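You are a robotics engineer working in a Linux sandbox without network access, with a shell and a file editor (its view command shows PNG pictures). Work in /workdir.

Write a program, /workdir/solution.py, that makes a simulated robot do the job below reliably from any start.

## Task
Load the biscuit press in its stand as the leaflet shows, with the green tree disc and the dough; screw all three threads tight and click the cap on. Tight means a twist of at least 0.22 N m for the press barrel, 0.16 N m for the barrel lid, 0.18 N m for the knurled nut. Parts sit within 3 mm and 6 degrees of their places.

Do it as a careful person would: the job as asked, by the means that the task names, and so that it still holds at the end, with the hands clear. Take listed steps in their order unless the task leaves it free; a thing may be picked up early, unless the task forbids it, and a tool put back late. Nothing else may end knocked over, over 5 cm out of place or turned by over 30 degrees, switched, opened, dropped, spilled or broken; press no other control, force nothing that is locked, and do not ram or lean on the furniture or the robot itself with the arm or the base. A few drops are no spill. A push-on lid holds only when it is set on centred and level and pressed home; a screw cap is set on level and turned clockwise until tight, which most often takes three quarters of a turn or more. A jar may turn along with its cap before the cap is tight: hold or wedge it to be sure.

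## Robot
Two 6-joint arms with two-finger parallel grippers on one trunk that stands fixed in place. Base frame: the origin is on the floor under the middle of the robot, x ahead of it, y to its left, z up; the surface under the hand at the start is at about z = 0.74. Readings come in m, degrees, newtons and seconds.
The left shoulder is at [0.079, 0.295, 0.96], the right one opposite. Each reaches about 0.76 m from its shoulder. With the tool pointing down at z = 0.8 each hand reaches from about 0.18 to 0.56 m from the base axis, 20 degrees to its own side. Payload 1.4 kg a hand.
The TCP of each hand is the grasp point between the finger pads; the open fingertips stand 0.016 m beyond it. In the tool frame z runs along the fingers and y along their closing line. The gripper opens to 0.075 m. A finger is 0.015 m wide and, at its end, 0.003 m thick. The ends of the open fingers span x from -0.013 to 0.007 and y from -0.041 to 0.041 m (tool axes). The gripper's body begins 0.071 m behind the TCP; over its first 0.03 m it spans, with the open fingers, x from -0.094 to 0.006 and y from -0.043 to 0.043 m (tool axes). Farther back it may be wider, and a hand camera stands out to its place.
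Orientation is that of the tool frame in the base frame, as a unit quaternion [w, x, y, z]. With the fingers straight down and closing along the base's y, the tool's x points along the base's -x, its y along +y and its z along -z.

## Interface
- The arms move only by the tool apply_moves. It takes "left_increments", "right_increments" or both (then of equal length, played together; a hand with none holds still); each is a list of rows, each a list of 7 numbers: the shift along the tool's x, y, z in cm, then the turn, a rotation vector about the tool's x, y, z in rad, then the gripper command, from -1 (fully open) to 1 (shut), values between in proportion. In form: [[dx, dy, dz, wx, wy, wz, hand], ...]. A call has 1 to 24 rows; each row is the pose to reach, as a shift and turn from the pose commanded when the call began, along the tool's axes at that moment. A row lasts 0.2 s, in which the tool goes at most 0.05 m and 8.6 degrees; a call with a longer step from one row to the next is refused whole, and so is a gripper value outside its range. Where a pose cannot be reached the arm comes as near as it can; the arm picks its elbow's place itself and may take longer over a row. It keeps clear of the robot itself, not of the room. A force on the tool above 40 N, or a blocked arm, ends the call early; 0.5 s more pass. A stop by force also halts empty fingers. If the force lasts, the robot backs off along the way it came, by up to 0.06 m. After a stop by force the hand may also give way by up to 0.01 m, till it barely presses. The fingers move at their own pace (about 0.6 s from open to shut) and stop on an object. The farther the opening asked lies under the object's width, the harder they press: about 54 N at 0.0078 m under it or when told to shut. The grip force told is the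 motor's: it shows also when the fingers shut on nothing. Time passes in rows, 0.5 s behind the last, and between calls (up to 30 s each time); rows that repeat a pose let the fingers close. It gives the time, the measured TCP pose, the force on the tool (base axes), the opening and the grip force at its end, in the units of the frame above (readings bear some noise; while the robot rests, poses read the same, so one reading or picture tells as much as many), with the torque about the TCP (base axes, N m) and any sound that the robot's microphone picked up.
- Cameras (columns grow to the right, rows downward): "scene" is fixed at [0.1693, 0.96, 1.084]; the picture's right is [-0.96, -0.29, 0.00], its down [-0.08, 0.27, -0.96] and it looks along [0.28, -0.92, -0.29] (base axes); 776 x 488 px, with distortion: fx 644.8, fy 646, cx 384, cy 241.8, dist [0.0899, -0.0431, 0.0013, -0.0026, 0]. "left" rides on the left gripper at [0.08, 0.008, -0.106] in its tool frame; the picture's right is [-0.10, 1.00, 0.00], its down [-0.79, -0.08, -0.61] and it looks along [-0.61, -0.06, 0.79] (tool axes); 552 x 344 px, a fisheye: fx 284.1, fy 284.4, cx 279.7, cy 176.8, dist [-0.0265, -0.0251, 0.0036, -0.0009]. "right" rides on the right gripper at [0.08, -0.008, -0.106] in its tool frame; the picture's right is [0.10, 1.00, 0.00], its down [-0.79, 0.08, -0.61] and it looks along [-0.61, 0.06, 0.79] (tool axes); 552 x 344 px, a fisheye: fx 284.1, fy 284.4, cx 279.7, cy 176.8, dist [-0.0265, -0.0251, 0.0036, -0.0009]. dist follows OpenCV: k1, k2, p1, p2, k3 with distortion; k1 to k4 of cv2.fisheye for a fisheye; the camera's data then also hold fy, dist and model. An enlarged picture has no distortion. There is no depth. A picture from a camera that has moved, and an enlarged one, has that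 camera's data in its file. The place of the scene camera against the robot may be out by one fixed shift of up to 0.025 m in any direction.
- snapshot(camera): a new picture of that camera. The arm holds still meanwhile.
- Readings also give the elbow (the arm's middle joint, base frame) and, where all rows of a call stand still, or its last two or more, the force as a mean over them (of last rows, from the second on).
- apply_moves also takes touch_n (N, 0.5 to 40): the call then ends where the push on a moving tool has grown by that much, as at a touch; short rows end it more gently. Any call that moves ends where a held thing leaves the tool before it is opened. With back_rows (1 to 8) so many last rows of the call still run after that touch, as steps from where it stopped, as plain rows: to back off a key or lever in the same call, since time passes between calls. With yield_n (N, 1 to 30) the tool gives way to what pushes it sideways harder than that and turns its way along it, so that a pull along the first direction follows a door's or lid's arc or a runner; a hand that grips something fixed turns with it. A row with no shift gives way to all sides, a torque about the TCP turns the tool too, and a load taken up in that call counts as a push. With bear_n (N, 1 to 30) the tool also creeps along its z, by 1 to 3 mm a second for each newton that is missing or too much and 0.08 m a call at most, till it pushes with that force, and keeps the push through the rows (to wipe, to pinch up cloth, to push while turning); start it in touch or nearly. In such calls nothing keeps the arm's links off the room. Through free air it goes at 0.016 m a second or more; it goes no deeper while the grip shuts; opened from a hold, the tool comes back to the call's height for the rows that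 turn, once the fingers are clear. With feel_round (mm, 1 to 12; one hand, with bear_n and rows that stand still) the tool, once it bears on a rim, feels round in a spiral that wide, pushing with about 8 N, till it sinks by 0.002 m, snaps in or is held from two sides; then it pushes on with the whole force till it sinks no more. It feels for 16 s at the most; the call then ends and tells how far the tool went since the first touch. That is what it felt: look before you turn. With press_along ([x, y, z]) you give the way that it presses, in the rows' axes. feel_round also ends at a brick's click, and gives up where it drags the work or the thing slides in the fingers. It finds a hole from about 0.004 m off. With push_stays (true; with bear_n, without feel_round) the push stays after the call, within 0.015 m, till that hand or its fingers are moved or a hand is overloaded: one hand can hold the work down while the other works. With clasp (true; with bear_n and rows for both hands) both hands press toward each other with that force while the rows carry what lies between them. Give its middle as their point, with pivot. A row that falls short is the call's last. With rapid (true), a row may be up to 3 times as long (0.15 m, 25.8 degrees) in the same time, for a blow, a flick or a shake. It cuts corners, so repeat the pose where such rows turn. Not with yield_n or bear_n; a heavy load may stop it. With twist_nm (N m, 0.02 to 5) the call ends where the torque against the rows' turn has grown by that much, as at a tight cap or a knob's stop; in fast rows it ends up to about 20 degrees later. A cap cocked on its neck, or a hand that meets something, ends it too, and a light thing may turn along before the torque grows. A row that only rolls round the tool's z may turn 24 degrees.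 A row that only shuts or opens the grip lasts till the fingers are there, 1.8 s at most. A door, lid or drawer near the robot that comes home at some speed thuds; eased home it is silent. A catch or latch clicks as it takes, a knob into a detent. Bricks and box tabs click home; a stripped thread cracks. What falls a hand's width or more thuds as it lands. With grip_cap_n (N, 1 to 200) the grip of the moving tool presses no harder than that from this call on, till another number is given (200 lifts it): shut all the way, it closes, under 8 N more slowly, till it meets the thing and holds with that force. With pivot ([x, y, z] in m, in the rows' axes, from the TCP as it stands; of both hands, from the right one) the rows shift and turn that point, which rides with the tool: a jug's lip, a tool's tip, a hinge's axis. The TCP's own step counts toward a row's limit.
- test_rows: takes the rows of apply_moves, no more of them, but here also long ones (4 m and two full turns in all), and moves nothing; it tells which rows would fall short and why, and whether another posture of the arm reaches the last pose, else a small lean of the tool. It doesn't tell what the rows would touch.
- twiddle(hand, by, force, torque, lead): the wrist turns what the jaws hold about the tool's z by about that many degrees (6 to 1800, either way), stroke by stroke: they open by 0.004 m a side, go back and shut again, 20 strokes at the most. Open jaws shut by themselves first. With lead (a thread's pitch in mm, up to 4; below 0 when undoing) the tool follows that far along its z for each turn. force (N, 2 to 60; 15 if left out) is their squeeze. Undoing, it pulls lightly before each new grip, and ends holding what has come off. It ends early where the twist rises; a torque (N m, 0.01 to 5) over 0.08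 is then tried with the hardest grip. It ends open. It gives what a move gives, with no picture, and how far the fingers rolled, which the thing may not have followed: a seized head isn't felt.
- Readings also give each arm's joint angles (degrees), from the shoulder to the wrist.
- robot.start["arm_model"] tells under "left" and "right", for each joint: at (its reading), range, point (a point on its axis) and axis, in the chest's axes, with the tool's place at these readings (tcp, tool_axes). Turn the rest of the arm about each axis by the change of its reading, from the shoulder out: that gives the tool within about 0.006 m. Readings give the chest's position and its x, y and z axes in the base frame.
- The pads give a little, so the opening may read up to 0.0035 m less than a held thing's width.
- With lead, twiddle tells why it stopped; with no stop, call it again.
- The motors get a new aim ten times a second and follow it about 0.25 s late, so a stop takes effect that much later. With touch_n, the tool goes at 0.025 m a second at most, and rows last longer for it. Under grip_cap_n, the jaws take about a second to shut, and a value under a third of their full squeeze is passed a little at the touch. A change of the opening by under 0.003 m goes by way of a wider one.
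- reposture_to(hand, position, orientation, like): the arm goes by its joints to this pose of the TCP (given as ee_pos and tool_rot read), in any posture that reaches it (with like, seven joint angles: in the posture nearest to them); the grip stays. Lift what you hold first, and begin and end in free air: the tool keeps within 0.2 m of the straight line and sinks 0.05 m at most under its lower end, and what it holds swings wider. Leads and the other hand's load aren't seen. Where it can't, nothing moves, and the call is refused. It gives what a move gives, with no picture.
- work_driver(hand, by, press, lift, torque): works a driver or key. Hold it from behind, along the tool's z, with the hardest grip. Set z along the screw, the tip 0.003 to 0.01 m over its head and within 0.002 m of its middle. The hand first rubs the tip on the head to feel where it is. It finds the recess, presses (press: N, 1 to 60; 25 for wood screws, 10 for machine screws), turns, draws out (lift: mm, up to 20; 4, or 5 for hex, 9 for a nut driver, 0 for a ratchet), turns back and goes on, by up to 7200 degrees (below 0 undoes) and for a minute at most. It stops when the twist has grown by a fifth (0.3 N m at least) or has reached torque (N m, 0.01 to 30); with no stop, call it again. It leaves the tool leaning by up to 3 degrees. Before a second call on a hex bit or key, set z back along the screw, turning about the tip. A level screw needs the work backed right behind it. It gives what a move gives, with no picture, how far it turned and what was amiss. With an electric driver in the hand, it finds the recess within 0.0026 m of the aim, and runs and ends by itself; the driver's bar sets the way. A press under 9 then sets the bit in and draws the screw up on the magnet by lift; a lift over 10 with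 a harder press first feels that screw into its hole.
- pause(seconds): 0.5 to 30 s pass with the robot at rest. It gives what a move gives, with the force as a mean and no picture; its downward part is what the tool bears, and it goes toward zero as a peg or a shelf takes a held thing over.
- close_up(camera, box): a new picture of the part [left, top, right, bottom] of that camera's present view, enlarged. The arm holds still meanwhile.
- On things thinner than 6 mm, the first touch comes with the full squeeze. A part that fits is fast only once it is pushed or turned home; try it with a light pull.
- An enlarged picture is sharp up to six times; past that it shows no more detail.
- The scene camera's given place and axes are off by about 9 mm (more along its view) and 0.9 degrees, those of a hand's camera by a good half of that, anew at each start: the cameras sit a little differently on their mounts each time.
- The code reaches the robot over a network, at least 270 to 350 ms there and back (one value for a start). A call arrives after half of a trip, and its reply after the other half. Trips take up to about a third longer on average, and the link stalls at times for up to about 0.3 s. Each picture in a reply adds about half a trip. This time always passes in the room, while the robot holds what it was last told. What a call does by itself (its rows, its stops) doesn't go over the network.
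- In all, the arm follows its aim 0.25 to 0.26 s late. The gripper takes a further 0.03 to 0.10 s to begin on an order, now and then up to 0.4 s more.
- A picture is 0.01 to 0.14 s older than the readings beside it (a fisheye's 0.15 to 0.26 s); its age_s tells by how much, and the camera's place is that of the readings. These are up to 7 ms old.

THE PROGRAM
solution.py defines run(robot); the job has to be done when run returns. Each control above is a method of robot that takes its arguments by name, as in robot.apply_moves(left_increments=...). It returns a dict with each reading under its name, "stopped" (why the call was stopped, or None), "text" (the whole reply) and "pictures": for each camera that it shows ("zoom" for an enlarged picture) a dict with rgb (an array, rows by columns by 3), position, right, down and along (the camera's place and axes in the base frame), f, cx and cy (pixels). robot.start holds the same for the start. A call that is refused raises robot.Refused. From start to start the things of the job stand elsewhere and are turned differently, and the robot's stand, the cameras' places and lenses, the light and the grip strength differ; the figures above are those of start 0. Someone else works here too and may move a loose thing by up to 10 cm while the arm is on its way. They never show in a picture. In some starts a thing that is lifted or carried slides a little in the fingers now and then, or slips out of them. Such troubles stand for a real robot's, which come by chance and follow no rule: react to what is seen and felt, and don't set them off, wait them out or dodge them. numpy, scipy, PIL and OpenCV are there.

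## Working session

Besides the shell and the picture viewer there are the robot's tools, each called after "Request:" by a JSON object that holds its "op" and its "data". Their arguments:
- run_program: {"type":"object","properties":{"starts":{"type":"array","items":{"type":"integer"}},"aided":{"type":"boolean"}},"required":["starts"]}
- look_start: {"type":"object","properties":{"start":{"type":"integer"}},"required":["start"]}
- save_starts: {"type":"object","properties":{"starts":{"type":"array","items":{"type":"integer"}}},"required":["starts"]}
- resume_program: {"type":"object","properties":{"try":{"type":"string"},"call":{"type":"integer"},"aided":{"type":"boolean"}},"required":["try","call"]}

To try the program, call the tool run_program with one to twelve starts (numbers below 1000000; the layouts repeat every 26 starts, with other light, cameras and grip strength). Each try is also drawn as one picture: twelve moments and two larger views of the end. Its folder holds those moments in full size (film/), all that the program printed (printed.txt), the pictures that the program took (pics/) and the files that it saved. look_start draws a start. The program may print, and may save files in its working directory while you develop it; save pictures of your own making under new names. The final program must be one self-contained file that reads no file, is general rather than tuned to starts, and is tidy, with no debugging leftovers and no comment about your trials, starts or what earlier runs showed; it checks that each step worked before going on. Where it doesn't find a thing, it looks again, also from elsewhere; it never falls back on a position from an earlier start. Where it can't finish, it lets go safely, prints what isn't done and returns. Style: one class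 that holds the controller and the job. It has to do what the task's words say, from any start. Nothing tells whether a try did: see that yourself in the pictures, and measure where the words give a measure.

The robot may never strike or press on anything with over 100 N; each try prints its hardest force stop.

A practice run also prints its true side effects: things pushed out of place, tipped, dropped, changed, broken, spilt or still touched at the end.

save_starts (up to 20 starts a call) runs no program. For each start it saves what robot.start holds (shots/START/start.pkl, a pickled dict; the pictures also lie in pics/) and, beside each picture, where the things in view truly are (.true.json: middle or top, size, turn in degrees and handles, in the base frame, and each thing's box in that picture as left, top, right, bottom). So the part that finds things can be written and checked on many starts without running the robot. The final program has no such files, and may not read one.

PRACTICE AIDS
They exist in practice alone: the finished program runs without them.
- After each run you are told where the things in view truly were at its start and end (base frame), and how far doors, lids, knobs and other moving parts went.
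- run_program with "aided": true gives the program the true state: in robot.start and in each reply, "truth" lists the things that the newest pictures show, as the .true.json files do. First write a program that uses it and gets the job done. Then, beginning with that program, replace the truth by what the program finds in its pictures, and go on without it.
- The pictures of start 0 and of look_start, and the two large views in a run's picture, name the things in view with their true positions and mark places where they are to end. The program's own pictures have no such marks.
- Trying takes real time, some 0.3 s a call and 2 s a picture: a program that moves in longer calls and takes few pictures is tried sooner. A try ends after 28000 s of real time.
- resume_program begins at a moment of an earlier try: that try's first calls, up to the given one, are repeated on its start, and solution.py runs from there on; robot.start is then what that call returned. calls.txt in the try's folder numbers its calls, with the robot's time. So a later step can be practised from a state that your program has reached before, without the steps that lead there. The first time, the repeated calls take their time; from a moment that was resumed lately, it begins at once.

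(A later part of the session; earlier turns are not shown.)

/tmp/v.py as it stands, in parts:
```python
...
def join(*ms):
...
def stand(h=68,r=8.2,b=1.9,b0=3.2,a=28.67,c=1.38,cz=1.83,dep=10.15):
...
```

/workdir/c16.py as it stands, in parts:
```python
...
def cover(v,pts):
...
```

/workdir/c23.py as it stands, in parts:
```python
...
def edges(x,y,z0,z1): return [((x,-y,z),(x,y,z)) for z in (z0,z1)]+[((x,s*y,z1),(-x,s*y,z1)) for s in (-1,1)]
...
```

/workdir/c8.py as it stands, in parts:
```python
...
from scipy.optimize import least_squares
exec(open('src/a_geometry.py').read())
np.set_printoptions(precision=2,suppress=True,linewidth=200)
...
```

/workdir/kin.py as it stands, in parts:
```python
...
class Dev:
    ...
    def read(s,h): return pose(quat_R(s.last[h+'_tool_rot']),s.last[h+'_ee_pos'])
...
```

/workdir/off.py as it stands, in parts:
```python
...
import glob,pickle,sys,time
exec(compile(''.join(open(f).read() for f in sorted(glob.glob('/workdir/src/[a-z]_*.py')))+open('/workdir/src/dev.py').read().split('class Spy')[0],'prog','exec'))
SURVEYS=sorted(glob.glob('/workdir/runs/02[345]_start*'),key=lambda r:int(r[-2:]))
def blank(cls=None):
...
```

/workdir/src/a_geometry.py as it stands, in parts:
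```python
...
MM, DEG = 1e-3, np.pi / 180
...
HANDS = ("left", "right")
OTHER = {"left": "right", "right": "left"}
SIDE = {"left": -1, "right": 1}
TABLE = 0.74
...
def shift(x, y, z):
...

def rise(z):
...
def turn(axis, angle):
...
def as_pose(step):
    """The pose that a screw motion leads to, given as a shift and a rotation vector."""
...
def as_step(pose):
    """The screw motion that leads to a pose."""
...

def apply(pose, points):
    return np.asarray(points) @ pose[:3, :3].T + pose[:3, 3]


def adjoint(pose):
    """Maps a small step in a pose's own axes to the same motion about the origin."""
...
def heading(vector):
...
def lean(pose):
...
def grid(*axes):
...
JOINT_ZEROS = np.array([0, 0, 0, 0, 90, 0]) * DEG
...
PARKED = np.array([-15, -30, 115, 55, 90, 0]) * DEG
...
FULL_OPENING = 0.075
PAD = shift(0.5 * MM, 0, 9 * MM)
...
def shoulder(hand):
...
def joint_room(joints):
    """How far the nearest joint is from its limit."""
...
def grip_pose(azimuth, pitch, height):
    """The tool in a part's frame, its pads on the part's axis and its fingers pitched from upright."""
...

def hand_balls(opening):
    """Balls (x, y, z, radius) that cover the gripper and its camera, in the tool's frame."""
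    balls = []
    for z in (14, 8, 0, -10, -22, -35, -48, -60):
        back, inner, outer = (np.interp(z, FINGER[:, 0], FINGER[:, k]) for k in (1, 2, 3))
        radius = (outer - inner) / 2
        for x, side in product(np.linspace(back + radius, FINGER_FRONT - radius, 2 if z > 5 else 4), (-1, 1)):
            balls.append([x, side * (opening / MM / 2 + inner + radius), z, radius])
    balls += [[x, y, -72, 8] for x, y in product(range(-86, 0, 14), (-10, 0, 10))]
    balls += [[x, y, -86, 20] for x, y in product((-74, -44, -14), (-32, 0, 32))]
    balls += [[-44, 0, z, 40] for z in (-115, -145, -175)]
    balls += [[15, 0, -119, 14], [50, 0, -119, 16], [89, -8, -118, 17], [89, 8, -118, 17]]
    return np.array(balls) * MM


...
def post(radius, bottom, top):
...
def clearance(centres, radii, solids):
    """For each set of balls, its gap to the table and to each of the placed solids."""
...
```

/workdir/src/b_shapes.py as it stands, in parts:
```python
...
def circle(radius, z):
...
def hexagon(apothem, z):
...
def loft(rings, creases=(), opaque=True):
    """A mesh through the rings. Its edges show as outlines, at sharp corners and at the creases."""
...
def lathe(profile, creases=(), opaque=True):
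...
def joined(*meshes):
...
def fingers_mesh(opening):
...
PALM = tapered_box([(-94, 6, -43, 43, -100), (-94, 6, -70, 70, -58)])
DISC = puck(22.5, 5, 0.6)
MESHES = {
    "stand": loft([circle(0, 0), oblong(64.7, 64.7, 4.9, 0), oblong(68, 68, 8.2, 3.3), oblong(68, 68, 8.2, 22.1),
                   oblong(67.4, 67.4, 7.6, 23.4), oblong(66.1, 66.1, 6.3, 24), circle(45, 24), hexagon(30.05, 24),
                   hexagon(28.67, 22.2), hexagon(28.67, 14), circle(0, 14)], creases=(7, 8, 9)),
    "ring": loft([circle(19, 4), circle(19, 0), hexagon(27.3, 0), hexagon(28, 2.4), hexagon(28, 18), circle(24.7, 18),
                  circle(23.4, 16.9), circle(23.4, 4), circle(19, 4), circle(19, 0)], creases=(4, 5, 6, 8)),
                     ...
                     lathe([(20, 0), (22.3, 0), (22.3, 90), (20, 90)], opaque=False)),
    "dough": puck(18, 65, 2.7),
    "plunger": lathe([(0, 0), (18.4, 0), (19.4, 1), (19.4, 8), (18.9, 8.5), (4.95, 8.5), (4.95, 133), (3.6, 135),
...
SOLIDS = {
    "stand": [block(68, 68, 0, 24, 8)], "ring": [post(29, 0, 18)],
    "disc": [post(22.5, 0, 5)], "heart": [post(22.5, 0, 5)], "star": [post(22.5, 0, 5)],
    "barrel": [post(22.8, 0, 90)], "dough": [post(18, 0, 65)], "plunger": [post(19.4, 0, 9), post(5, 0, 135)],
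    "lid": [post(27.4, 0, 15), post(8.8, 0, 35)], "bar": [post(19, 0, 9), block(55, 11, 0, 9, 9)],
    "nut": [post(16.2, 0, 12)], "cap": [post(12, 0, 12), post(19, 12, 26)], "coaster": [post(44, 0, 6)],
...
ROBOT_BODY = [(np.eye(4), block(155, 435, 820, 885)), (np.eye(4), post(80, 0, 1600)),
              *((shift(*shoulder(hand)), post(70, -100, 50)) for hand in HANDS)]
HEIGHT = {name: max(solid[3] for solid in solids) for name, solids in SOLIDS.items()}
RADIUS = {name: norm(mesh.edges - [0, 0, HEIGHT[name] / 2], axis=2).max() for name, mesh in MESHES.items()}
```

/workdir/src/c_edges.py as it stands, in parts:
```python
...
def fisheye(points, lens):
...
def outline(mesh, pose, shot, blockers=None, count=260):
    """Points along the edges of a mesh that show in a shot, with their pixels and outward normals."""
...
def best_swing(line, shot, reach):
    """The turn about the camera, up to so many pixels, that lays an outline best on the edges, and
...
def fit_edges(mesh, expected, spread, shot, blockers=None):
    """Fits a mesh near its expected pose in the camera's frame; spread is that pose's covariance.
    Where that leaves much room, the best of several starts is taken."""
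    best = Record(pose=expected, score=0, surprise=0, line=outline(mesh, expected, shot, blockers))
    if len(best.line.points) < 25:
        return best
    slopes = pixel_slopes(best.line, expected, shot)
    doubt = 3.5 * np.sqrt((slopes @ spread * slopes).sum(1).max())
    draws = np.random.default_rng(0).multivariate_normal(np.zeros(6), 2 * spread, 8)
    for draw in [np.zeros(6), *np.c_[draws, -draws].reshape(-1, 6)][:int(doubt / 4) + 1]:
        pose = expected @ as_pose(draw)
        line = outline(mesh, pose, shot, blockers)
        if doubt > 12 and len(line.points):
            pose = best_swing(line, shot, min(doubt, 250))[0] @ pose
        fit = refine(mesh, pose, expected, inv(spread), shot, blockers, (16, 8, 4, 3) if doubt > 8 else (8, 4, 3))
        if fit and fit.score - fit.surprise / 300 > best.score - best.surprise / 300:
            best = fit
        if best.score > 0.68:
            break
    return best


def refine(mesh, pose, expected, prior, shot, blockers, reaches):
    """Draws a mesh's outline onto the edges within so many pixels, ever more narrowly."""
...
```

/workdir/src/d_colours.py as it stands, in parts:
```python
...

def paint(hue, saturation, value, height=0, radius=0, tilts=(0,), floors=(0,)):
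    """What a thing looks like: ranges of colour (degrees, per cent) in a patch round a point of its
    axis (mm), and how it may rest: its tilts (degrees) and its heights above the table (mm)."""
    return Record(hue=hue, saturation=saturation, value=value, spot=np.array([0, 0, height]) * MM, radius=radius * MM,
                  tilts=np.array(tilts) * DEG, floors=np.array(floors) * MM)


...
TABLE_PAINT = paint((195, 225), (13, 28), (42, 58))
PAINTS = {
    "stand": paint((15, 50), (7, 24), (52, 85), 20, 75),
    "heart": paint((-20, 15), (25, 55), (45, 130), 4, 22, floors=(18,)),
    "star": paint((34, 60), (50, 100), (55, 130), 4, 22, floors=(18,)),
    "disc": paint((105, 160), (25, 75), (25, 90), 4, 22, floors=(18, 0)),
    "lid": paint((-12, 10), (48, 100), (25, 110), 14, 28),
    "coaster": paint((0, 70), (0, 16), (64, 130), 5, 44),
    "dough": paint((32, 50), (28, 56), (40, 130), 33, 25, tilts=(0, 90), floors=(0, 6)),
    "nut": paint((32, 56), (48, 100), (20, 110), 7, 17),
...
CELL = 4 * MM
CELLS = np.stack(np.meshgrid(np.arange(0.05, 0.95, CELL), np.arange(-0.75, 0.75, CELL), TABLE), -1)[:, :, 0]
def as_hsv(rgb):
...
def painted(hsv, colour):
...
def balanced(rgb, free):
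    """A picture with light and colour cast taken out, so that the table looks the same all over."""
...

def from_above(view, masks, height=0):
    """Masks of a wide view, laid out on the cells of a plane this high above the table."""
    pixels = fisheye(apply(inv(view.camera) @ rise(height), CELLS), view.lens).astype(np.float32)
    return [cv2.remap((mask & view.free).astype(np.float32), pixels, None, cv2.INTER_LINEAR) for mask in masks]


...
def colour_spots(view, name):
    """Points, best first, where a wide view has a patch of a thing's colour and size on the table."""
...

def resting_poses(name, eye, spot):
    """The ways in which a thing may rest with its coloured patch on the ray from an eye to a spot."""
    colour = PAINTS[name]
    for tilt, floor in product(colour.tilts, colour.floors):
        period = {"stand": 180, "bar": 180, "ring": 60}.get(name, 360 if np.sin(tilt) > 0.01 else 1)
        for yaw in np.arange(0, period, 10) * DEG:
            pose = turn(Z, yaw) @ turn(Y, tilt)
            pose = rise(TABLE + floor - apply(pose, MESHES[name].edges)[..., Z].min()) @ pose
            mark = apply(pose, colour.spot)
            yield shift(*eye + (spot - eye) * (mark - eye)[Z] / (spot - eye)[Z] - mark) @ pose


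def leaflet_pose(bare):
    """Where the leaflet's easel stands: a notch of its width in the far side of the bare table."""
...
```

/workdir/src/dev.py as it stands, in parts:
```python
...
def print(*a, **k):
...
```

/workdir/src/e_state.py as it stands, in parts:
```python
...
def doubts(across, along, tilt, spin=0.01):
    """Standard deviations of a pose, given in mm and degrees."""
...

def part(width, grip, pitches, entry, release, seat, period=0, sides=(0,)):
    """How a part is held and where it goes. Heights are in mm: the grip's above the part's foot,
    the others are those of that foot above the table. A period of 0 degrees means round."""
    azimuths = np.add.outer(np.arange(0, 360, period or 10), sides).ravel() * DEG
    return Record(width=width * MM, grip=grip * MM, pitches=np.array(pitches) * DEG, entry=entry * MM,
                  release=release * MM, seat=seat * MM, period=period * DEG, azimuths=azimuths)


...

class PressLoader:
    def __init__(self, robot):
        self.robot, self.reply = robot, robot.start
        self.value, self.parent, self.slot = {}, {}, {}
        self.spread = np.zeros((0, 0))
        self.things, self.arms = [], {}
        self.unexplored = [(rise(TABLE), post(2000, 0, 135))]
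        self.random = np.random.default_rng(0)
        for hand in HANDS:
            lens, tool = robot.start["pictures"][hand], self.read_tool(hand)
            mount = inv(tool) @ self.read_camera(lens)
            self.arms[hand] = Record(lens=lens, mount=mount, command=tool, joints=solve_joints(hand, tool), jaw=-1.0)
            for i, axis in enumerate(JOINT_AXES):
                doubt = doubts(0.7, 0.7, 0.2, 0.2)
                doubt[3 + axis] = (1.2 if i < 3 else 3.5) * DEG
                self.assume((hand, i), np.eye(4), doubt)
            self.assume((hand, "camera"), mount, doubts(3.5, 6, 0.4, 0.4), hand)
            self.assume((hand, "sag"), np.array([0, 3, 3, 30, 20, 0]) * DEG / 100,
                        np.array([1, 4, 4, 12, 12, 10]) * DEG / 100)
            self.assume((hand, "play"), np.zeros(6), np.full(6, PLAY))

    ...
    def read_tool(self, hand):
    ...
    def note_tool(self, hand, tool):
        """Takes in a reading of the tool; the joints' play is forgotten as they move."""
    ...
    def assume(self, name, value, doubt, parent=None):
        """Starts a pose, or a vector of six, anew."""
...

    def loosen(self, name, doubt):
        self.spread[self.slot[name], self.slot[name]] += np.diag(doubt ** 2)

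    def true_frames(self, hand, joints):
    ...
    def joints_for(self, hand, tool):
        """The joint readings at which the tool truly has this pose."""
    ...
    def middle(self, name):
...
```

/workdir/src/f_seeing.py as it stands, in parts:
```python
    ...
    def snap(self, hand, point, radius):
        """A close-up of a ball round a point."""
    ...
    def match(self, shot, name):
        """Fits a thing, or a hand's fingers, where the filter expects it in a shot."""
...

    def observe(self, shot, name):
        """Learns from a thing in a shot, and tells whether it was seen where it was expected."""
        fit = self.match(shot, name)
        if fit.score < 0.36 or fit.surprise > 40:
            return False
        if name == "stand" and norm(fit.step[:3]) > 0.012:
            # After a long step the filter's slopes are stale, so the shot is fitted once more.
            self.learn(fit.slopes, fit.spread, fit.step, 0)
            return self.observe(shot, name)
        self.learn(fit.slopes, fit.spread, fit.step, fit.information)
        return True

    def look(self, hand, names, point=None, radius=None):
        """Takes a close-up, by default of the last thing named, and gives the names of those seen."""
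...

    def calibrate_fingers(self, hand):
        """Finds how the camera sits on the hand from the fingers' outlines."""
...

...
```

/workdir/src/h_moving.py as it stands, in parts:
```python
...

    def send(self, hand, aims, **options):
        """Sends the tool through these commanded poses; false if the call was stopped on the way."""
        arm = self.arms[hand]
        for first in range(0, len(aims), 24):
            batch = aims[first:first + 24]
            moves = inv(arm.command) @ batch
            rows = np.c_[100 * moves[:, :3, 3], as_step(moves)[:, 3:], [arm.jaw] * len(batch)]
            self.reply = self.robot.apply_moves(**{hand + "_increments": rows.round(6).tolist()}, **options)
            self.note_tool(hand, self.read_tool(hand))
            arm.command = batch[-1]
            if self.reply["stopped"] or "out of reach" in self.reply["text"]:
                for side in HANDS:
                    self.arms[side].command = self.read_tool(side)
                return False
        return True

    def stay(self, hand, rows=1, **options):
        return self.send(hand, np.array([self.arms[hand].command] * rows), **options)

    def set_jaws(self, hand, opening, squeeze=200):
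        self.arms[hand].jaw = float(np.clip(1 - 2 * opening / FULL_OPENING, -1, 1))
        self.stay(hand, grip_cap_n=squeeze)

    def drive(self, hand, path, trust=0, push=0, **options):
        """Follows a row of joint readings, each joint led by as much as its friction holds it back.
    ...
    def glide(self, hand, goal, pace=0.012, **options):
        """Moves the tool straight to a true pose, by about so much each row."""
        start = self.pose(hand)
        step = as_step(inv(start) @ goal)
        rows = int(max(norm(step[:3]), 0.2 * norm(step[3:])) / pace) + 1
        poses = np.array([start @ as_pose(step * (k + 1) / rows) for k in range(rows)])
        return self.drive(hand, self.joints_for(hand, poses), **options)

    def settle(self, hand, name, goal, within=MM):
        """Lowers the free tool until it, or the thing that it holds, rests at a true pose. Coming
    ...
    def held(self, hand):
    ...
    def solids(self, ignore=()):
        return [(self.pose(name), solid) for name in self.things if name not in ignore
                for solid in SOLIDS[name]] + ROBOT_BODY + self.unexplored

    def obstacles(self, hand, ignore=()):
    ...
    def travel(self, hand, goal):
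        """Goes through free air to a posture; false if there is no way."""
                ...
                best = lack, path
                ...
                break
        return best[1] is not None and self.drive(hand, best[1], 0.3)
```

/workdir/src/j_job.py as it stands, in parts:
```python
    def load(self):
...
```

```bash
cd /workdir && cp -r src old/src_1530 && python3 - <<'EOF'
def sub(p,*pairs):
    s=open(p).read()
    for a,b in pairs:
        assert a in s,(p,a)
        s=s.replace(a,b)
    open(p,'w').write(s)
def between(p,a,b,new):
    s=open(p).read();i=s.index(a);j=s.index(b,i) if b else len(s);open(p,'w').write(s[:i]+new+s[j:])
import inspect
open('ed.py','w').write('''def sub(p,*pairs):
    p='/workdir/'+p;s=open(p).read()
    for a,b in pairs:
        assert a in s,(p,a)
        s=s.replace(a,b)
    open(p,'w').write(s)
def between(p,a,b,new):
    p='/workdir/'+p;s=open(p).read();i=s.index(a);j=s.index(b,i) if b else len(s);open(p,'w').write(s[:i]+new+s[j:])
''')
between('src/b_shapes.py','    "ring": loft(','    "dough": puck','''    "ring": loft([circle(19, 3.6), circle(19, 0), hexagon(27.5, 0), hexagon(27.85, 1), hexagon(27.85, 18),
                  circle(24.7, 18), circle(23.4, 16.9), circle(23.4, 3.6), circle(19, 3.6), circle(19, 0)],
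                 creases=(4, 5, 6, 8)),
    "disc": DISC, "heart": DISC, "star": DISC,
    "barrel": joined(lathe([(22.1, 70.4), (22.85, 70.4), (22.85, 77.1), (22.1, 77.1)], creases=(1, 2)),
                     lathe([(20, 0), (22.4, 0), (22.1, 90), (20.9, 90), (20.9, 80)], creases=(2, 3), opaque=False)),
''')
sub('src/c_edges.py',('''        fit = refine(mesh, pose, expected, inv(spread), shot, blockers, (16, 8, 4, 3) if doubt > 8 else (8, 4, 3))
''','''        fit = refine(mesh, pose, expected, inv(spread), shot, blockers, reaches[int(doubt < 8):])
'''),('''    draws = np''','''    reaches = np.maximum([16, 8, 4, 3], 1.4 * MM * shot.focal / norm(expected[:3, 3]))
    draws = np'''))
between('src/e_state.py','def part(','class PressLoader','''def part(width, grip, pitches, gates, seat, lead=0, period=10, yaw=0):
    """How a part is held and where it goes, in mm and degrees. The grip's height is above the part's
    foot, the other heights are those of that foot above the table. At each gate the part is lined up
    with a guide just above one height, then lowered to another. It looks the same after each period."""
    return Record(width=width * MM, grip=grip * MM, pitches=np.array(pitches) * DEG, seat=seat * MM, lead=lead * MM,
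                  gates=[Record(guide=guide, mouth=mouth * MM, end=end * MM) for guide, mouth, end in gates],
                  period=period * DEG, yaw=yaw * DEG)


PARTS = {
    "ring": part(56, 15, (35, 43, 25, 49, 15, 5), [("stand", 24, 18.5)], 14, period=60),
    "disc": part(45, 9, (35, 45, 25, 52, 15, 5), [("ring", 33, 32.5)], 18),
    "barrel": part(45, 50, (50, 58, 42, 66, 34), [("ring", 32, 30.7)], 23.2, lead=3),
    "dough": part(34, 60, (45, 55, 35, 65, 25, 75, 15), [("barrel", 114, 70)], 23),
    "plunger": part(10, 75, (55, 65, 45, 75, 35), [("barrel", 113, 89)], 88),
    "lid": part(17.6, 27, (52, 56, 48), [("plunger", 223, 124), ("barrel", 113, 110.8)], 103.3, lead=3),
    "bar": part(37.8, 11, (48, 51, 44), [("plunger", 223, 149), ("lid", 139, 121)], 118.3, period=180, yaw=90),
    "nut": part(32, 12, (48, 51, 44), [("plunger", 223, 149), ("lid", 139, 133.3)], 127.3, lead=2),
    "cap": part(38, 19, (45, 52, 38), [("plunger", 223, 212.5)], 210.5),
}
SLIDE = np.array([3 * MM, 0.2 * MM, 3 * MM, 0.4 * DEG, 4 * DEG, 0.4 * DEG])


''')
sub('src/e_state.py',('''        self.unexplored = [(rise(TABLE), post(2000, 0, 135))]
''','''        self.bare = np.zeros(CELLS.shape[:2], bool)
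'''),('''    def loosen(self, name, doubt):
        self.spread[self.slot[name], self.slot[name]] += np.diag(doubt ** 2)
''','''    def forget(self, name):
        self.things.remove(name)
        self.parent[name] = None

    def loosen(self, name, doubt):
        """Adds doubt in the axes of what carries a thing: about the pads, else about its own foot."""
        value, axes = self.value[name], np.eye(6)
        if value.ndim == 2:
            gripped = name in PARTS and self.parent[name] in HANDS
            axes = adjoint(inv(value) @ (PAD if gripped else shift(*value[:3, 3])))
        self.spread[self.slot[name], self.slot[name]] += axes * doubt ** 2 @ axes.T
'''),('doubts(3.5, 6, 0.4, 0.4)','doubts(4.5, 5.5, 0.4, 0.4)'))
sub('src/f_seeing.py',('def observe(self, shot, name):','def observe(self, shot, name, least=0.33):'),('fit.score < 0.36','fit.score < least'),('return self.observe(shot, name)','return self.observe(shot, name, least)'))
between('src/f_seeing.py','    def calibrate_fingers',None,'')
sub('src/d_colours.py',('tilts=(0,), floors=(0,)):','tilts=(0,)):'),("""and how it may rest: its tilts (degrees) and its heights above the table (mm).""","""and the tilts (degrees) at which it may rest."""),(', floors=np.array(floors) * MM',''),(', floors=(18,)',''),(', floors=(18, 0)',''),(', floors=(0, 6)',''),('def resting_poses(name, eye, spot):','def resting_poses(name, floors, eye, spot):'),('colour.floors','floors'))
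between('src/h_moving.py','    def send(','    def stay','''    def send(self, hand, aims, **options):
        """Sends the tool through these commanded poses; false if the call was stopped on the way."""
        arm, poses = self.arms[hand], []
        for start, end in zip([arm.command, *aims], aims):
            poses += straight(start, end, 0.045, 8.4 * DEG)
        for first in range(0, len(poses), 24):
            batch = np.array(poses[first:first + 24])
            moves = inv(arm.command) @ batch
            rows = np.c_[100 * moves[:, :3, 3], as_step(moves)[:, 3:], [arm.jaw] * len(batch)]
            self.reply = self.robot.apply_moves(**{hand + "_increments": rows.round(6).tolist()}, **options)
            self.note_tool(hand, self.read_tool(hand))
            arm.command = batch[-1]
            stopped = self.reply["stopped"] or "out of reach" in self.reply["text"]
            for side in HANDS if stopped else ():
                self.arms[side].command = self.read_tool(side)
            for name in self.held(hand):
                if self.opening(hand) < 3 * MM:
                    self.forget(name)
                    raise RuntimeError(f"the {name} slipped out of the fingers")
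            if stopped:
                return False
        return True

''')
sub('src/h_moving.py',('''    def stay(self, hand, rows=1, **options):
        return self.send(hand, np.array([self.arms[hand].command] * rows), **options)

''',''),('self.stay(hand, grip_cap_n=squeeze)','self.send(hand, [self.arms[hand].command], grip_cap_n=squeeze)'),
('''        start = self.pose(hand)
        step = as_step(inv(start) @ goal)
        rows = int(max(norm(step[:3]), 0.2 * norm(step[3:])) / pace) + 1
        poses = np.array([start @ as_pose(step * (k + 1) / rows) for k in range(rows)])
''','''        poses = np.array(straight(self.pose(hand), goal, pace, 5 * pace))
'''),('''        return [(self.pose(name), solid) for name in self.things if name not in ignore
                for solid in SOLIDS[name]] + ROBOT_BODY + self.unexplored
''','''        """All that stands about. A part that has not been found could stand anywhere."""
        known = [(self.pose(name), solid) for name in self.things if name not in ignore for solid in SOLIDS[name]]
        return known + ROBOT_BODY + [(rise(TABLE), post(2000, 0, 135))] * bool(self.missing())
'''),('''        return best[1] is not None and self.drive(hand, best[1], 0.3)
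''','''        return best[1] is not None and self.drive(hand, best[1], 0.3)

    def go(self, hand, tool):
        joints = self.joints_for(hand, tool)
        if joint_room(joints) < 0 or not self.travel(hand, joints):
            raise RuntimeError(f"the {hand} hand found no free way")

    def park(self, hand):
        if np.abs(self.arms[hand].joints - PARKED).max() > 3 * DEG:
            self.travel(hand, PARKED)
'''))
sub('src/a_geometry.py',('''def apply(pose, points):''','''def straight(start, end, pace, turn_pace):
    """Poses that lead from one pose to another in even steps of at most these sizes."""
    step = as_step(inv(start) @ end)
    count = int(max(norm(step[:3]) / pace, norm(step[3:]) / turn_pace)) + 1
    return [start @ as_pose(step * k / count) for k in range(1, count)] + [end]


def apply(pose, points):'''),('''def hand_balls(''','''def backed_off(tool, share=1):
    """The pose from which a grip is approached, and to which the hand withdraws."""
    return rise(0.035 * share) @ tool @ rise(-0.035 * share)


def hand_balls('''))
EOF
cat > src/g_finding.py <<'EOF'
    # -------------------------------------------------------------------------------- finding

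    def missing(self):
        return [name for name in ("stand", *PARTS) if name not in self.things]

    def mounted(self):
        return ["stand"] + [name for name in PARTS if self.parent.get(name) == "stand"]

    def overview(self, hand):
        """A wide view from a hand's camera, with the hand itself masked out."""
        rgb = self.robot.snapshot(camera=hand)["pictures"][hand]["rgb"]
        view = Record(camera=self.pose((hand, "camera")), lens=self.arms[hand].lens, free=rgb.max(2) > 8)
        cover(view, apply(self.pose(hand), np.r_[fingers_mesh(self.opening(hand)).faces, PALM.faces]))
        view.hsv = as_hsv(balanced(rgb, view.free))
        return view

    def in_sight(self, hand, view, point, name):
        """Whether a wide view would show a thing plainly if it stood at this point."""
        local = apply(inv(view.camera), point)
        patch = cv2.getRectSubPix(np.pad(view.free, 1).astype(np.uint8), (25, 25), tuple(fisheye(local, view.lens)))
        sight = np.linspace(point, view.camera[:3, 3], 30)[2:]
        return norm(local) < 0.8 and patch.all() and clearance(sight, 0, self.obstacles(hand, [name])).min() > 5 * MM

    def recognise(self, hand, name, spot):
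        """Takes a close-up of a spot and tries a thing there in all the ways that it may rest."""
        shot, eye = self.snap(hand, spot, RADIUS[name] + 0.045), self.pose((hand, "camera"))
        floors = {HEIGHT["disc rest"] * (MESHES[name] is DISC), 0} | {
            HEIGHT[base] for base in ("coaster", "disc rest", "stand") if base in self.things
            and clearance(spot[None] * [1, 1, 0] + [0, 0, TABLE], 0.02, [(self.pose(base), SOLIDS[base][0])])[1] < 0}
        poses, ranks, fits = list(resting_poses(name, floors, eye[:3, 3], spot)), [], {}
        blockers = self.blockers(shot, name, inv(eye) @ poses[0])
        for pose in poses:
            line = outline(MESHES[name], inv(eye) @ pose, shot, blockers, 130)
            reach = 0.035 * shot.focal / norm(spot - eye[:3, 3])
            ranks.append(best_swing(line, shot, reach)[1] if len(line.points) else 0)
        doubt = doubts(12, 1.5 if len(floors) > 1 else 0.3, 0.1, 5)
        for k in np.argsort(ranks)[-3:]:
            self.assume(name, poses[k], doubt)
            fits[k] = self.match(shot, name)
        self.assume(name, poses[max(fits, key=lambda k: fits[k].score)], doubt)
        if self.observe(shot, name, 0.38):
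            return True
        self.forget(name)
        return False

    def scan(self, hand, names=tuple(PAINTS)):
        """Looks over the table: finds things that are not yet known, and notices those that have gone."""
        view = self.overview(hand)
        for name in [name for name in names if name in self.things]:
            spot = apply(self.pose(name), PAINTS[name].spot)
            if (name not in self.mounted() and self.in_sight(hand, view, spot, name)
                    and (norm(colour_spots(view, name) - spot, axis=1) > 0.02).all() and not self.look(hand, [name])):
                self.forget(name)
            else:
                cover(view, [apply(self.pose(name), MESHES[name].edges[:, 0])])
        for name in [name for name in names if name not in self.things]:
            spots = [spot for spot in colour_spots(view, name)[:5] if self.in_sight(hand, view, spot, name)]
            if any(self.recognise(hand, name, spot) for spot in spots[:2]):
                cover(view, [apply(self.pose(name), MESHES[name].edges[:, 0])])
        if "heart" in self.things and "star" in self.things:
            heart, star = self.middle("heart")[:2], self.middle("star")[:2]
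            self.assume("disc rest", shift(*(heart + star) / 2, TABLE) @ turn(Z, heading(heart - star)), np.zeros(6))
        return from_above(view, [painted(view.hsv, TABLE_PAINT)])[0] > 0.5

    def calibrate(self, hand):
        """Finds how the camera sits from the fingers' outlines, and the arm's errors from the stand."""
        self.view(hand, np.array([0.47, -0.05 * SIDE[hand], TABLE]), 0.45, 51)
        seen = 0
        for opening, least in ((30, 0.6), (55, 0.6), (20, 0.55), (45, 0.5), (10, 0.45), (35, 0.4)):
            if seen < 2:
                self.set_jaws(hand, opening * MM)
                seen += self.observe(self.snap(hand, apply(self.pose(hand), [0, 0, -0.02]), 0.055), hand, least)
        self.set_jaws(hand, FULL_OPENING)
        seen = 0
        for style in ((0.45, 51, 0, 0), (0.3, 40, 35, -30), (0.28, 65, 0, 30), (0.3, 40, -35, 30), (0.4, 60, 20, 0)) * 2:
            guess = np.array([0.45, 0, TABLE]) + self.random.normal(0, [0.06, 0.1, 0])
            if "stand" not in self.things:
                self.scan(hand, ["stand"])
            if "stand" not in self.things:
                self.view(hand, guess, 0.45, 55)
            elif seen < 4 and self.view(hand, self.middle("stand"), *style, ignore=["stand"]):
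                seen += len(self.look(hand, ["stand"], self.middle("stand"), 0.125 if seen else 0.17))
        if seen < 2:
            raise RuntimeError("the stand was not found")

    def survey(self):
        for hand in HANDS:
            self.park(OTHER[hand])
            self.calibrate(hand)
            for x, y, distance, elevation in ((0.55, 0.08, 0.48, 51), (0.38, 0.38, 0.42, 63), (0.28, 0.08, 0.42, 63)):
                if self.view(hand, np.array([x, -y * SIDE[hand], TABLE]), distance, elevation):
                    self.bare |= self.scan(hand)
        self.assume("leaflet", leaflet_pose(self.bare), np.zeros(6))

    def search(self):
        """Looks for missing parts: first where they were last, then ever farther and from other sides."""
        for tried in range(16):
            if not self.missing():
                return
            name = self.missing()[0]
            last = self.value[name][:3, 3] if name in self.value else np.array([0.45, 0, 0])
            point = np.clip(last + self.random.normal(0, 0.025 * tried, 3), [0.25, -0.5, TABLE], [0.7, 0.5, TABLE])
            hand = HANDS[(point[Y] < 0) ^ (tried % 3 == 2)]
            self.park(OTHER[hand])
            if self.view(hand, point, 0.35, 63 - 15 * (tried % 2), self.random.normal(0, 30) * (tried > 0)):
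                self.scan(hand)
        if self.missing():
            raise RuntimeError("not found: " + ", ".join(self.missing()))

EOF
python3 - <<'EOF'
import sys;sys.path.insert(0,'/workdir')
from ed import *
sub('src/d_colours.py',('def from_above(','''def cover(view, patches):
    """Masks out of a wide view the hull of each set of points."""
    mask = np.zeros(view.free.shape, np.uint8)
    for pixels in fisheye(apply(inv(view.camera), patches), view.lens):
        cv2.fillConvexPoly(mask, cv2.convexHull(pixels.round().astype(np.int32)), 1)
    view.free &= cv2.dilate(mask, np.ones((7, 7))) == 0


def from_above('''))
sub('src/e_state.py',('''        self.things.remove(name)
        self.parent[name] = None
''','''        self.value[name], self.parent[name] = self.pose(name), None
        self.things.remove(name)
'''))
sub('src/g_finding.py',('HANDS[(point[Y] < 0) ^ (tried % 3 == 2)]','HANDS[int((point[Y] < 0) != (tried % 3 == 2))]'))
EOF
cat > src/i_handling.py <<'EOF'
    # ------------------------------------------------------------------- choosing and taking grips

    @staticmethod
    def grips(name, final):
        """Tool poses in a part's frame, by symmetry and kind of grip, and what each kind costs. Final
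        grips can put the part in its place; the others only move it on the table."""
        spec = PARTS[name]
        pitches = spec.pitches if final else np.array([35, 45, 25, 51, 15, 57, 0, -15, -30, -45]) * DEG
        sides, outs = ((0, -13, 13, -26, 26), (0, -42)) if name == "bar" else ((0,), (0,))
        rank, side, out, shallow = grid(np.arange(len(pitches)), np.array(sides) * DEG, np.array(outs[:2 - final]) * MM,
                                        np.array([0, 4][:2 - final]) * MM)
        kinds = shift(out, 0, 0) @ grip_pose(side, pitches[rank], spec.grip) @ rise(-shallow)
        symmetries = turn(Z, np.arange(0, 6.2, spec.period))
        if name == "dough":
            symmetries = np.r_[symmetries, symmetries @ rise(HEIGHT[name]) @ turn(X, np.pi)]
        return symmetries[:, None] @ kinds, 0.3 * rank + np.abs(side) - 40 * out + 700 * shallow

    def rate(self, hand, name, *stages):
        """How cramped each grip on a part is over some stages; infinite where out of reach or in touch."""
        solids, opening = self.solids([name]), min(PARTS[name].width + 0.02, FULL_OPENING)
        cost = np.zeros(stages[0].shape[:-2])
        for tools in stages:
            live = np.isfinite(cost)
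            joints = self.joints_for(hand, tools[live])
            room = joint_room(joints)
            added = np.where(room > DEG, np.clip(1 - room / (20 * DEG), 0, 1) ** 2, np.inf)
            gaps = self.gaps(hand, joints[room > DEG], opening, solids)
            added[room > DEG] += np.where(gaps > 0, 2 * np.clip(1 - gaps / 0.025, 0, 1) ** 2, np.inf).sum(-1)
            cost[live] += added + 0.1 * ((joints - JOINT_ZEROS)[:, 4:] ** 2).sum(1)
        return cost

    def plan(self, name, source, target=None):
        """The best hand and grips to take a part from one pose to another, by default to its place."""
        spec, best = PARTS[name], Record(cost=np.inf)
        grips, costs = self.grips(name, target is None)
        place = self.pose("stand") @ turn(Z, spec.yaw) @ rise(spec.gates[-1].end) if target is None else target
        hover = spec.gates[0].mouth - spec.gates[-1].end + 0.025 if target is None else 0.04
        for hand in HANDS:
            take, put = (self.rate(hand, name, pose @ grips, backed_off(pose @ grips), rise(lift) @ pose @ grips)
                         for pose, lift in ((source, 0.04), (rise(2 * MM) @ place, hover)))
            cost = take.min(0) + put.min(0) + costs
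            kind = cost.argmin()
            if cost[kind] < best.cost:
                best = Record(cost=cost[kind], hand=hand, take=grips[take[:, kind].argmin(), kind],
                              put=grips[put[:, kind].argmin(), kind], target=target)
        return best

    def free_places(self, name):
        """Upright poses for a part on bare table with room around, in no order."""
        reach = int((RADIUS[name] + 0.02) / CELL)
        points = CELLS[cv2.erode(self.bare.astype(np.uint8), np.ones((2 * reach,) * 2)) > 0]
        nearest = np.minimum(*(norm((points - shoulder(hand))[:, :2], axis=1) for hand in HANDS))
        room = clearance(points[:, None], 0, self.solids([name]))[:, 1:].min(1)
        points = self.random.permutation(points[(nearest > 0.25) & (nearest < 0.55) & (room > 0.07)])
        return shift(*points.T) @ turn(Z, self.random.uniform(0, np.pi, len(points)))

    def plan_stopover(self, name):
        """A plan to set a part down where it can be gripped anew for its place."""
        best, found = Record(cost=np.inf), 0
        for place in self.free_places(name)[:60]:
            onward = self.plan(name, place).cost
            if onward < best.cost:
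                plan = self.plan(name, self.pose(name), place)
                plan.cost += onward
                found += plan.cost < np.inf
                best = min(best, plan, key=lambda option: option.cost)
            if found > 5:
                break
        return best

    def confirm(self, hand, name):
        if not self.look(hand, [name]):
            self.forget(name)
            raise RuntimeError(f"the {name} is not where it was")

    def pick(self, name, plan):
        hand, width = plan.hand, PARTS[name].width
        self.park(OTHER[hand])
        self.go(hand, backed_off(self.pose(name) @ plan.take))
        self.confirm(hand, name)
        self.set_jaws(hand, width + 0.02)
        self.glide(hand, backed_off(self.pose(name) @ plan.take, 0.25))
        self.look(hand, [name])
        self.settle(hand, hand, self.pose(name) @ plan.take, 1.3 * MM)
        self.set_jaws(hand, 0, 4 if name == "dough" else 200)
        if abs(self.opening(hand) - width + MM) > 5 * MM and not (name == "bar" and self.opening(hand) > width / 2):
            self.forget(name)
            raise RuntimeError(f"the fingers missed the {name}")
        miss = as_step(inv(self.pose(hand) @ PAD) @ self.pose(name) @ plan.take @ PAD) * [1, 0, 1, 0, 1, 0]
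        self.assume(name, PAD @ as_pose(miss) @ inv(plan.put @ PAD), doubts(0.7, 1, 1, 1), hand)
        self.glide(hand, rise(0.04) @ self.pose(hand), 8 * MM)

    def check_hold(self, name):
        """Sees how a part sits in the fingers by now."""
        for doubt in (SLIDE, 3 * SLIDE):
            self.loosen(name, doubt)
            if self.look(self.parent[name], [name]):
                return

    def let_go(self, hand):
        self.set_jaws(hand, self.opening(hand) + 0.018)
        self.glide(hand, backed_off(self.pose(hand)))
        self.set_jaws(hand, FULL_OPENING)

    def set_down(self, name, place):
        hand = self.parent[name]
        self.go(hand, rise(0.04) @ place @ inv(self.value[name]))
        self.check_hold(name)
        self.glide(hand, rise(0.012) @ place @ inv(self.value[name]), trust=0.8)
        self.glide(hand, rise(-1.5 * MM) @ place @ inv(self.value[name]), 3 * MM)
        self.assume(name, place, doubts(4, 0.3, 0.1, 10))
        self.let_go(hand)

    def fetch(self, name):
        """Takes a part up with a grip that can put it in its place."""
        for _ in range(4):
            self.search()
            hand = HANDS[int(self.middle(name)[Y] < 0)]
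            self.park(OTHER[hand])
            if self.view(hand, self.middle(name), 0.3, 50, ignore=[name]):
                self.confirm(hand, name)
                self.scan(hand)
                self.search()
            plan = self.plan(name, self.pose(name))
            if plan.cost == np.inf:
                plan = self.plan_stopover(name)
            if plan.cost == np.inf:
                break
            self.pick(name, plan)
            if plan.target is None:
                return
            self.set_down(name, plan.target)
        raise RuntimeError(f"no grip on the {name} can bring it to its place")

EOF
cat > c21.py <<'EOF'
from off import *
from multiprocessing import Pool
L=pickle.load(open('layouts.pkl','rb'))
def one(k):
    d=blank();d.bare=L[k][1]
    for n,p in L[k][0].items(): d.assume(n,p,doubts(1,1,1))
    s='%2d %s '%(k,d.pose('stand')[:2,3])
    for n in PARTS:
        t=time.time();p=d.plan(n,d.pose(n))
        if p.cost==np.inf:
            p=d.plan_stopover(n);s+='VIA%s%.0fs'%(p.target[:2,3] if p.cost<np.inf else '',time.time()-t)
        if p.cost>5 or p.target is not None: s+='%s:%s '%(n[:4],'%s%2.0f/%3.1f'%(p.hand[0],180-lean(p.put)/DEG,p.cost) if p.cost<np.inf else '-------')
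        d.assume(n,rise(PARTS[n].seat)@turn(Z,90*DEG*(n=='bar')),doubts(1,1,1),'stand')
    return s
with Pool() as p: print('\n'.join(x for x in p.map(one,range(26)) if ':' in x))
EOF
export OMP_NUM_THREADS=1 OPENBLAS_NUM_THREADS=1; time python3 c21.py
```

```text
 1 [0.39 0.04] ring:l43/5.5 
 3 [ 0.47 -0.03] bar:r48/5.0 
 4 [0.5  0.07] VIA[ 0.49 -0.19]10sbar:r35/7.0 VIA12scap:------- 
 5 [0.35 0.04] bar:r48/5.2 
 9 [0.37 0.03] bar:r48/6.5 
10 [ 0.47 -0.03] bar:r48/5.5 
12 [0.53 0.05] VIA9sbar:------- 
23 [0.39 0.12] ring:r35/8.2 
24 [0.63 0.03] VIA[0.51 0.22]5sbar:r51/9.3 
25 [0.54 0.04] VIA[ 0.48 -0.13]7sbar:r35/6.8 
real	0m38.744s
user	1m2.634s
sys	0m0.169s
```

```bash
cd /workdir && cat > c22.py <<'EOF'
from off import *
L=pickle.load(open('layouts.pkl','rb'))
def why(k,n,h,final=False):
    d=blank()
    for m,p in L[k][0].items(): d.assume(m,p,doubts(1,1,1))
    for m in list(PARTS)[:list(PARTS).index(n)]: d.assume(m,rise(PARTS[m].seat),doubts(1,1,1),'stand')
    names=['table']+[m for m in d.things if m!=n for s in SOLIDS[m]]+['plate','trunk','shl','shr','own']
    g=d.grips(n,final)[0].reshape(-1,4,4);q=d.joints_for(h,d.pose(n)@g);G=d.gaps(h,q,PARTS[n].width+.02,d.solids([n]));room=joint_room(q)/DEG
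    for i in np.argsort(-np.minimum(room,G.min(1)*1e3*4))[:5]:
        print(k,n,h,'pitch %.0f'%(180-lean(g[i])/DEG),((g[i]@PAD)[:3,3]*1e3).round(),(q[i]/DEG).round(),'room %.0f'%room[i],[(names[j],round(float(G[i,j])*1e3,1)) for j in np.argsort(G[i])[:2]])
why(4,'cap','right');why(12,'bar','right');why(23,'ring','right',True)
EOF
python3 c22.py; grep -h -o "right joints allow.*" -r runs/00[1-8]*/log.txt | head -2; python3 -c "
import pickle;print([j['range'] for j in pickle.load(open('/workdir/shots/0/start.pkl','rb'))['arm_model']['right']['joints']])"
```

```text
4 cap right pitch 57 [-3. -1. 21.] [14. 82. 36.  4. 92.  1.] room 14 [('table', -0.9), ('stand', 151.3)]
4 cap right pitch 57 [-3. -2. 21.] [12. 82. 34.  6. 82. -5.] room 12 [('table', -0.9), ('leaflet', 171.9)]
4 cap right pitch 57 [-3. -1. 21.] [ 16.  84.  31.   8. 102.   8.] room 9 [('table', -0.9), ('stand', 127.9)]
4 cap right pitch 57 [-3. -2. 21.] [  9.  88.  22.  14.  72. -12.] room -0 [('table', -0.9), ('leaflet', 176.4)]
4 cap right pitch 45 [-0.  3. 22.] [ 25.  92.  14.  96. 130. -58.] room -8 [('table', 16.6), ('stand', 71.9)]
12 bar right pitch 45 [ 3.  1. 14.] [ 12.  93.  14.  96. 130. -57.] room -8 [('table', 10.4), ('nut', 77.1)]
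12 bar right pitch 45 [ 0.  0. 11.] [ 11.  93.  14.  95. 130. -57.] room -8 [('table', 8.3), ('nut', 75.9)]
12 bar right pitch 45 [-39.   1.  14.] [  9.  93.  14.  93. 131. -60.] room -8 [('table', 8.9), ('nut', 71.3)]
12 bar right pitch 45 [-42.   0.  11.] [  9.  93.  14.  93. 131. -61.] room -8 [('table', 6.8), ('nut', 69.5)]
12 bar right pitch 30 [ 2.  0. 14.] [  8.  90.  14.  94. 114. -52.] room -8 [('table', 7.3), ('nut', 78.7)]
23 ring right pitch 35 [ 0. -0. 15.] [ 68.  72.  41.  51.  58. -63.] room 19 [('plate', -0.0), ('barrel', 3.3)]
23 ring right pitch 25 [ 0.  0. 15.] [74. 65. 55. 35. 89. -1.] room 33 [('plate', -2.1), ('table', 7.3)]
23 ring right pitch 43 [ 0.  0. 15.] [73. 52. 89. -5. 89. -1.] room 52 [('plate', -2.3), ('table', 7.1)]
23 ring right pitch 15 [ 0.  0. 15.] [74. 84. 14. 66. 90. -1.] room -8 [('plate', -2.3), ('table', 6.6)]
23 ring right pitch 35 [-0.  0. 15.] [73. 56. 76. 12. 89. -1.] room 52 [('plate', -2.4), ('table', 7.1)]Traceback (most recent call last):
  File "<string>", line 2, in <module>
    import pickle;print([j['range'] for j in pickle.load(open('/workdir/shots/0/start.pkl','rb'))['arm_model']['right']['joints']])
                                             ~~~~~~~~~~~~~~~~~~~~~~~~~~~~~~~~~~~~~~~~~~~~~~~~~~~~~~~~~~~~~~~~~~~~~~~~~~^^^^^^^^^^
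KeyError: 'joints'
```

```bash
cd /workdir && python3 - <<'EOF'
from ed import *
sub('src/i_handling.py',('[35, 45, 25, 51, 15, 57, 0,','[35, 45, 25, 51, 15, 56, 0,'),('((0, -13, 13, -26, 26), (0, -42))','(np.arange(-2, 3) * (13 if final else 26), (0, -44))'))
EOF
export OMP_NUM_THREADS=1 OPENBLAS_NUM_THREADS=1; python3 c22.py | sed -n '1p;6,10p'; python3 -c "
import pickle;m=pickle.load(open('/workdir/shots/0/start.pkl','rb'))['arm_model']['right'];print(m['range'])"
```

```text
4 cap right pitch 56 [-3. -1. 21.] [14. 83. 32.  8. 92.  1.] room 10 [('table', 1.9), ('stand', 151.3)]
12 bar right pitch 51 [-46.   2.  14.] [ -7.  75.  48.   7.  76. -12.] room 26 [('table', 5.2), ('nut', 81.0)]
12 bar right pitch 51 [-44.   0.  11.] [ -7.  76.  45.   8.  76. -12.] room 23 [('table', 2.7), ('nut', 79.6)]
12 bar right pitch 51 [-2.  2. 14.] [-3. 82. 33. 14. 79. -9.] room 11 [('table', 5.2), ('nut', 49.8)]
12 bar right pitch 51 [ 0.  0. 11.] [-3. 84. 28. 17. 79. -9.] room 6 [('table', 2.7), ('nut', 48.7)]
12 bar right pitch 45 [-46.   2.  14.] [ -6.  84.  24.  27.  77. -13.] room 2 [('table', 5.4), ('nut', 81.9)]
[[-148.0, 173.0], [-88.0, 118.0], [0.0, 0.0], [2.0, 175.0], [-88.0, 88.0], [2.0, 178.0], [-118.0, 118.0]]
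```

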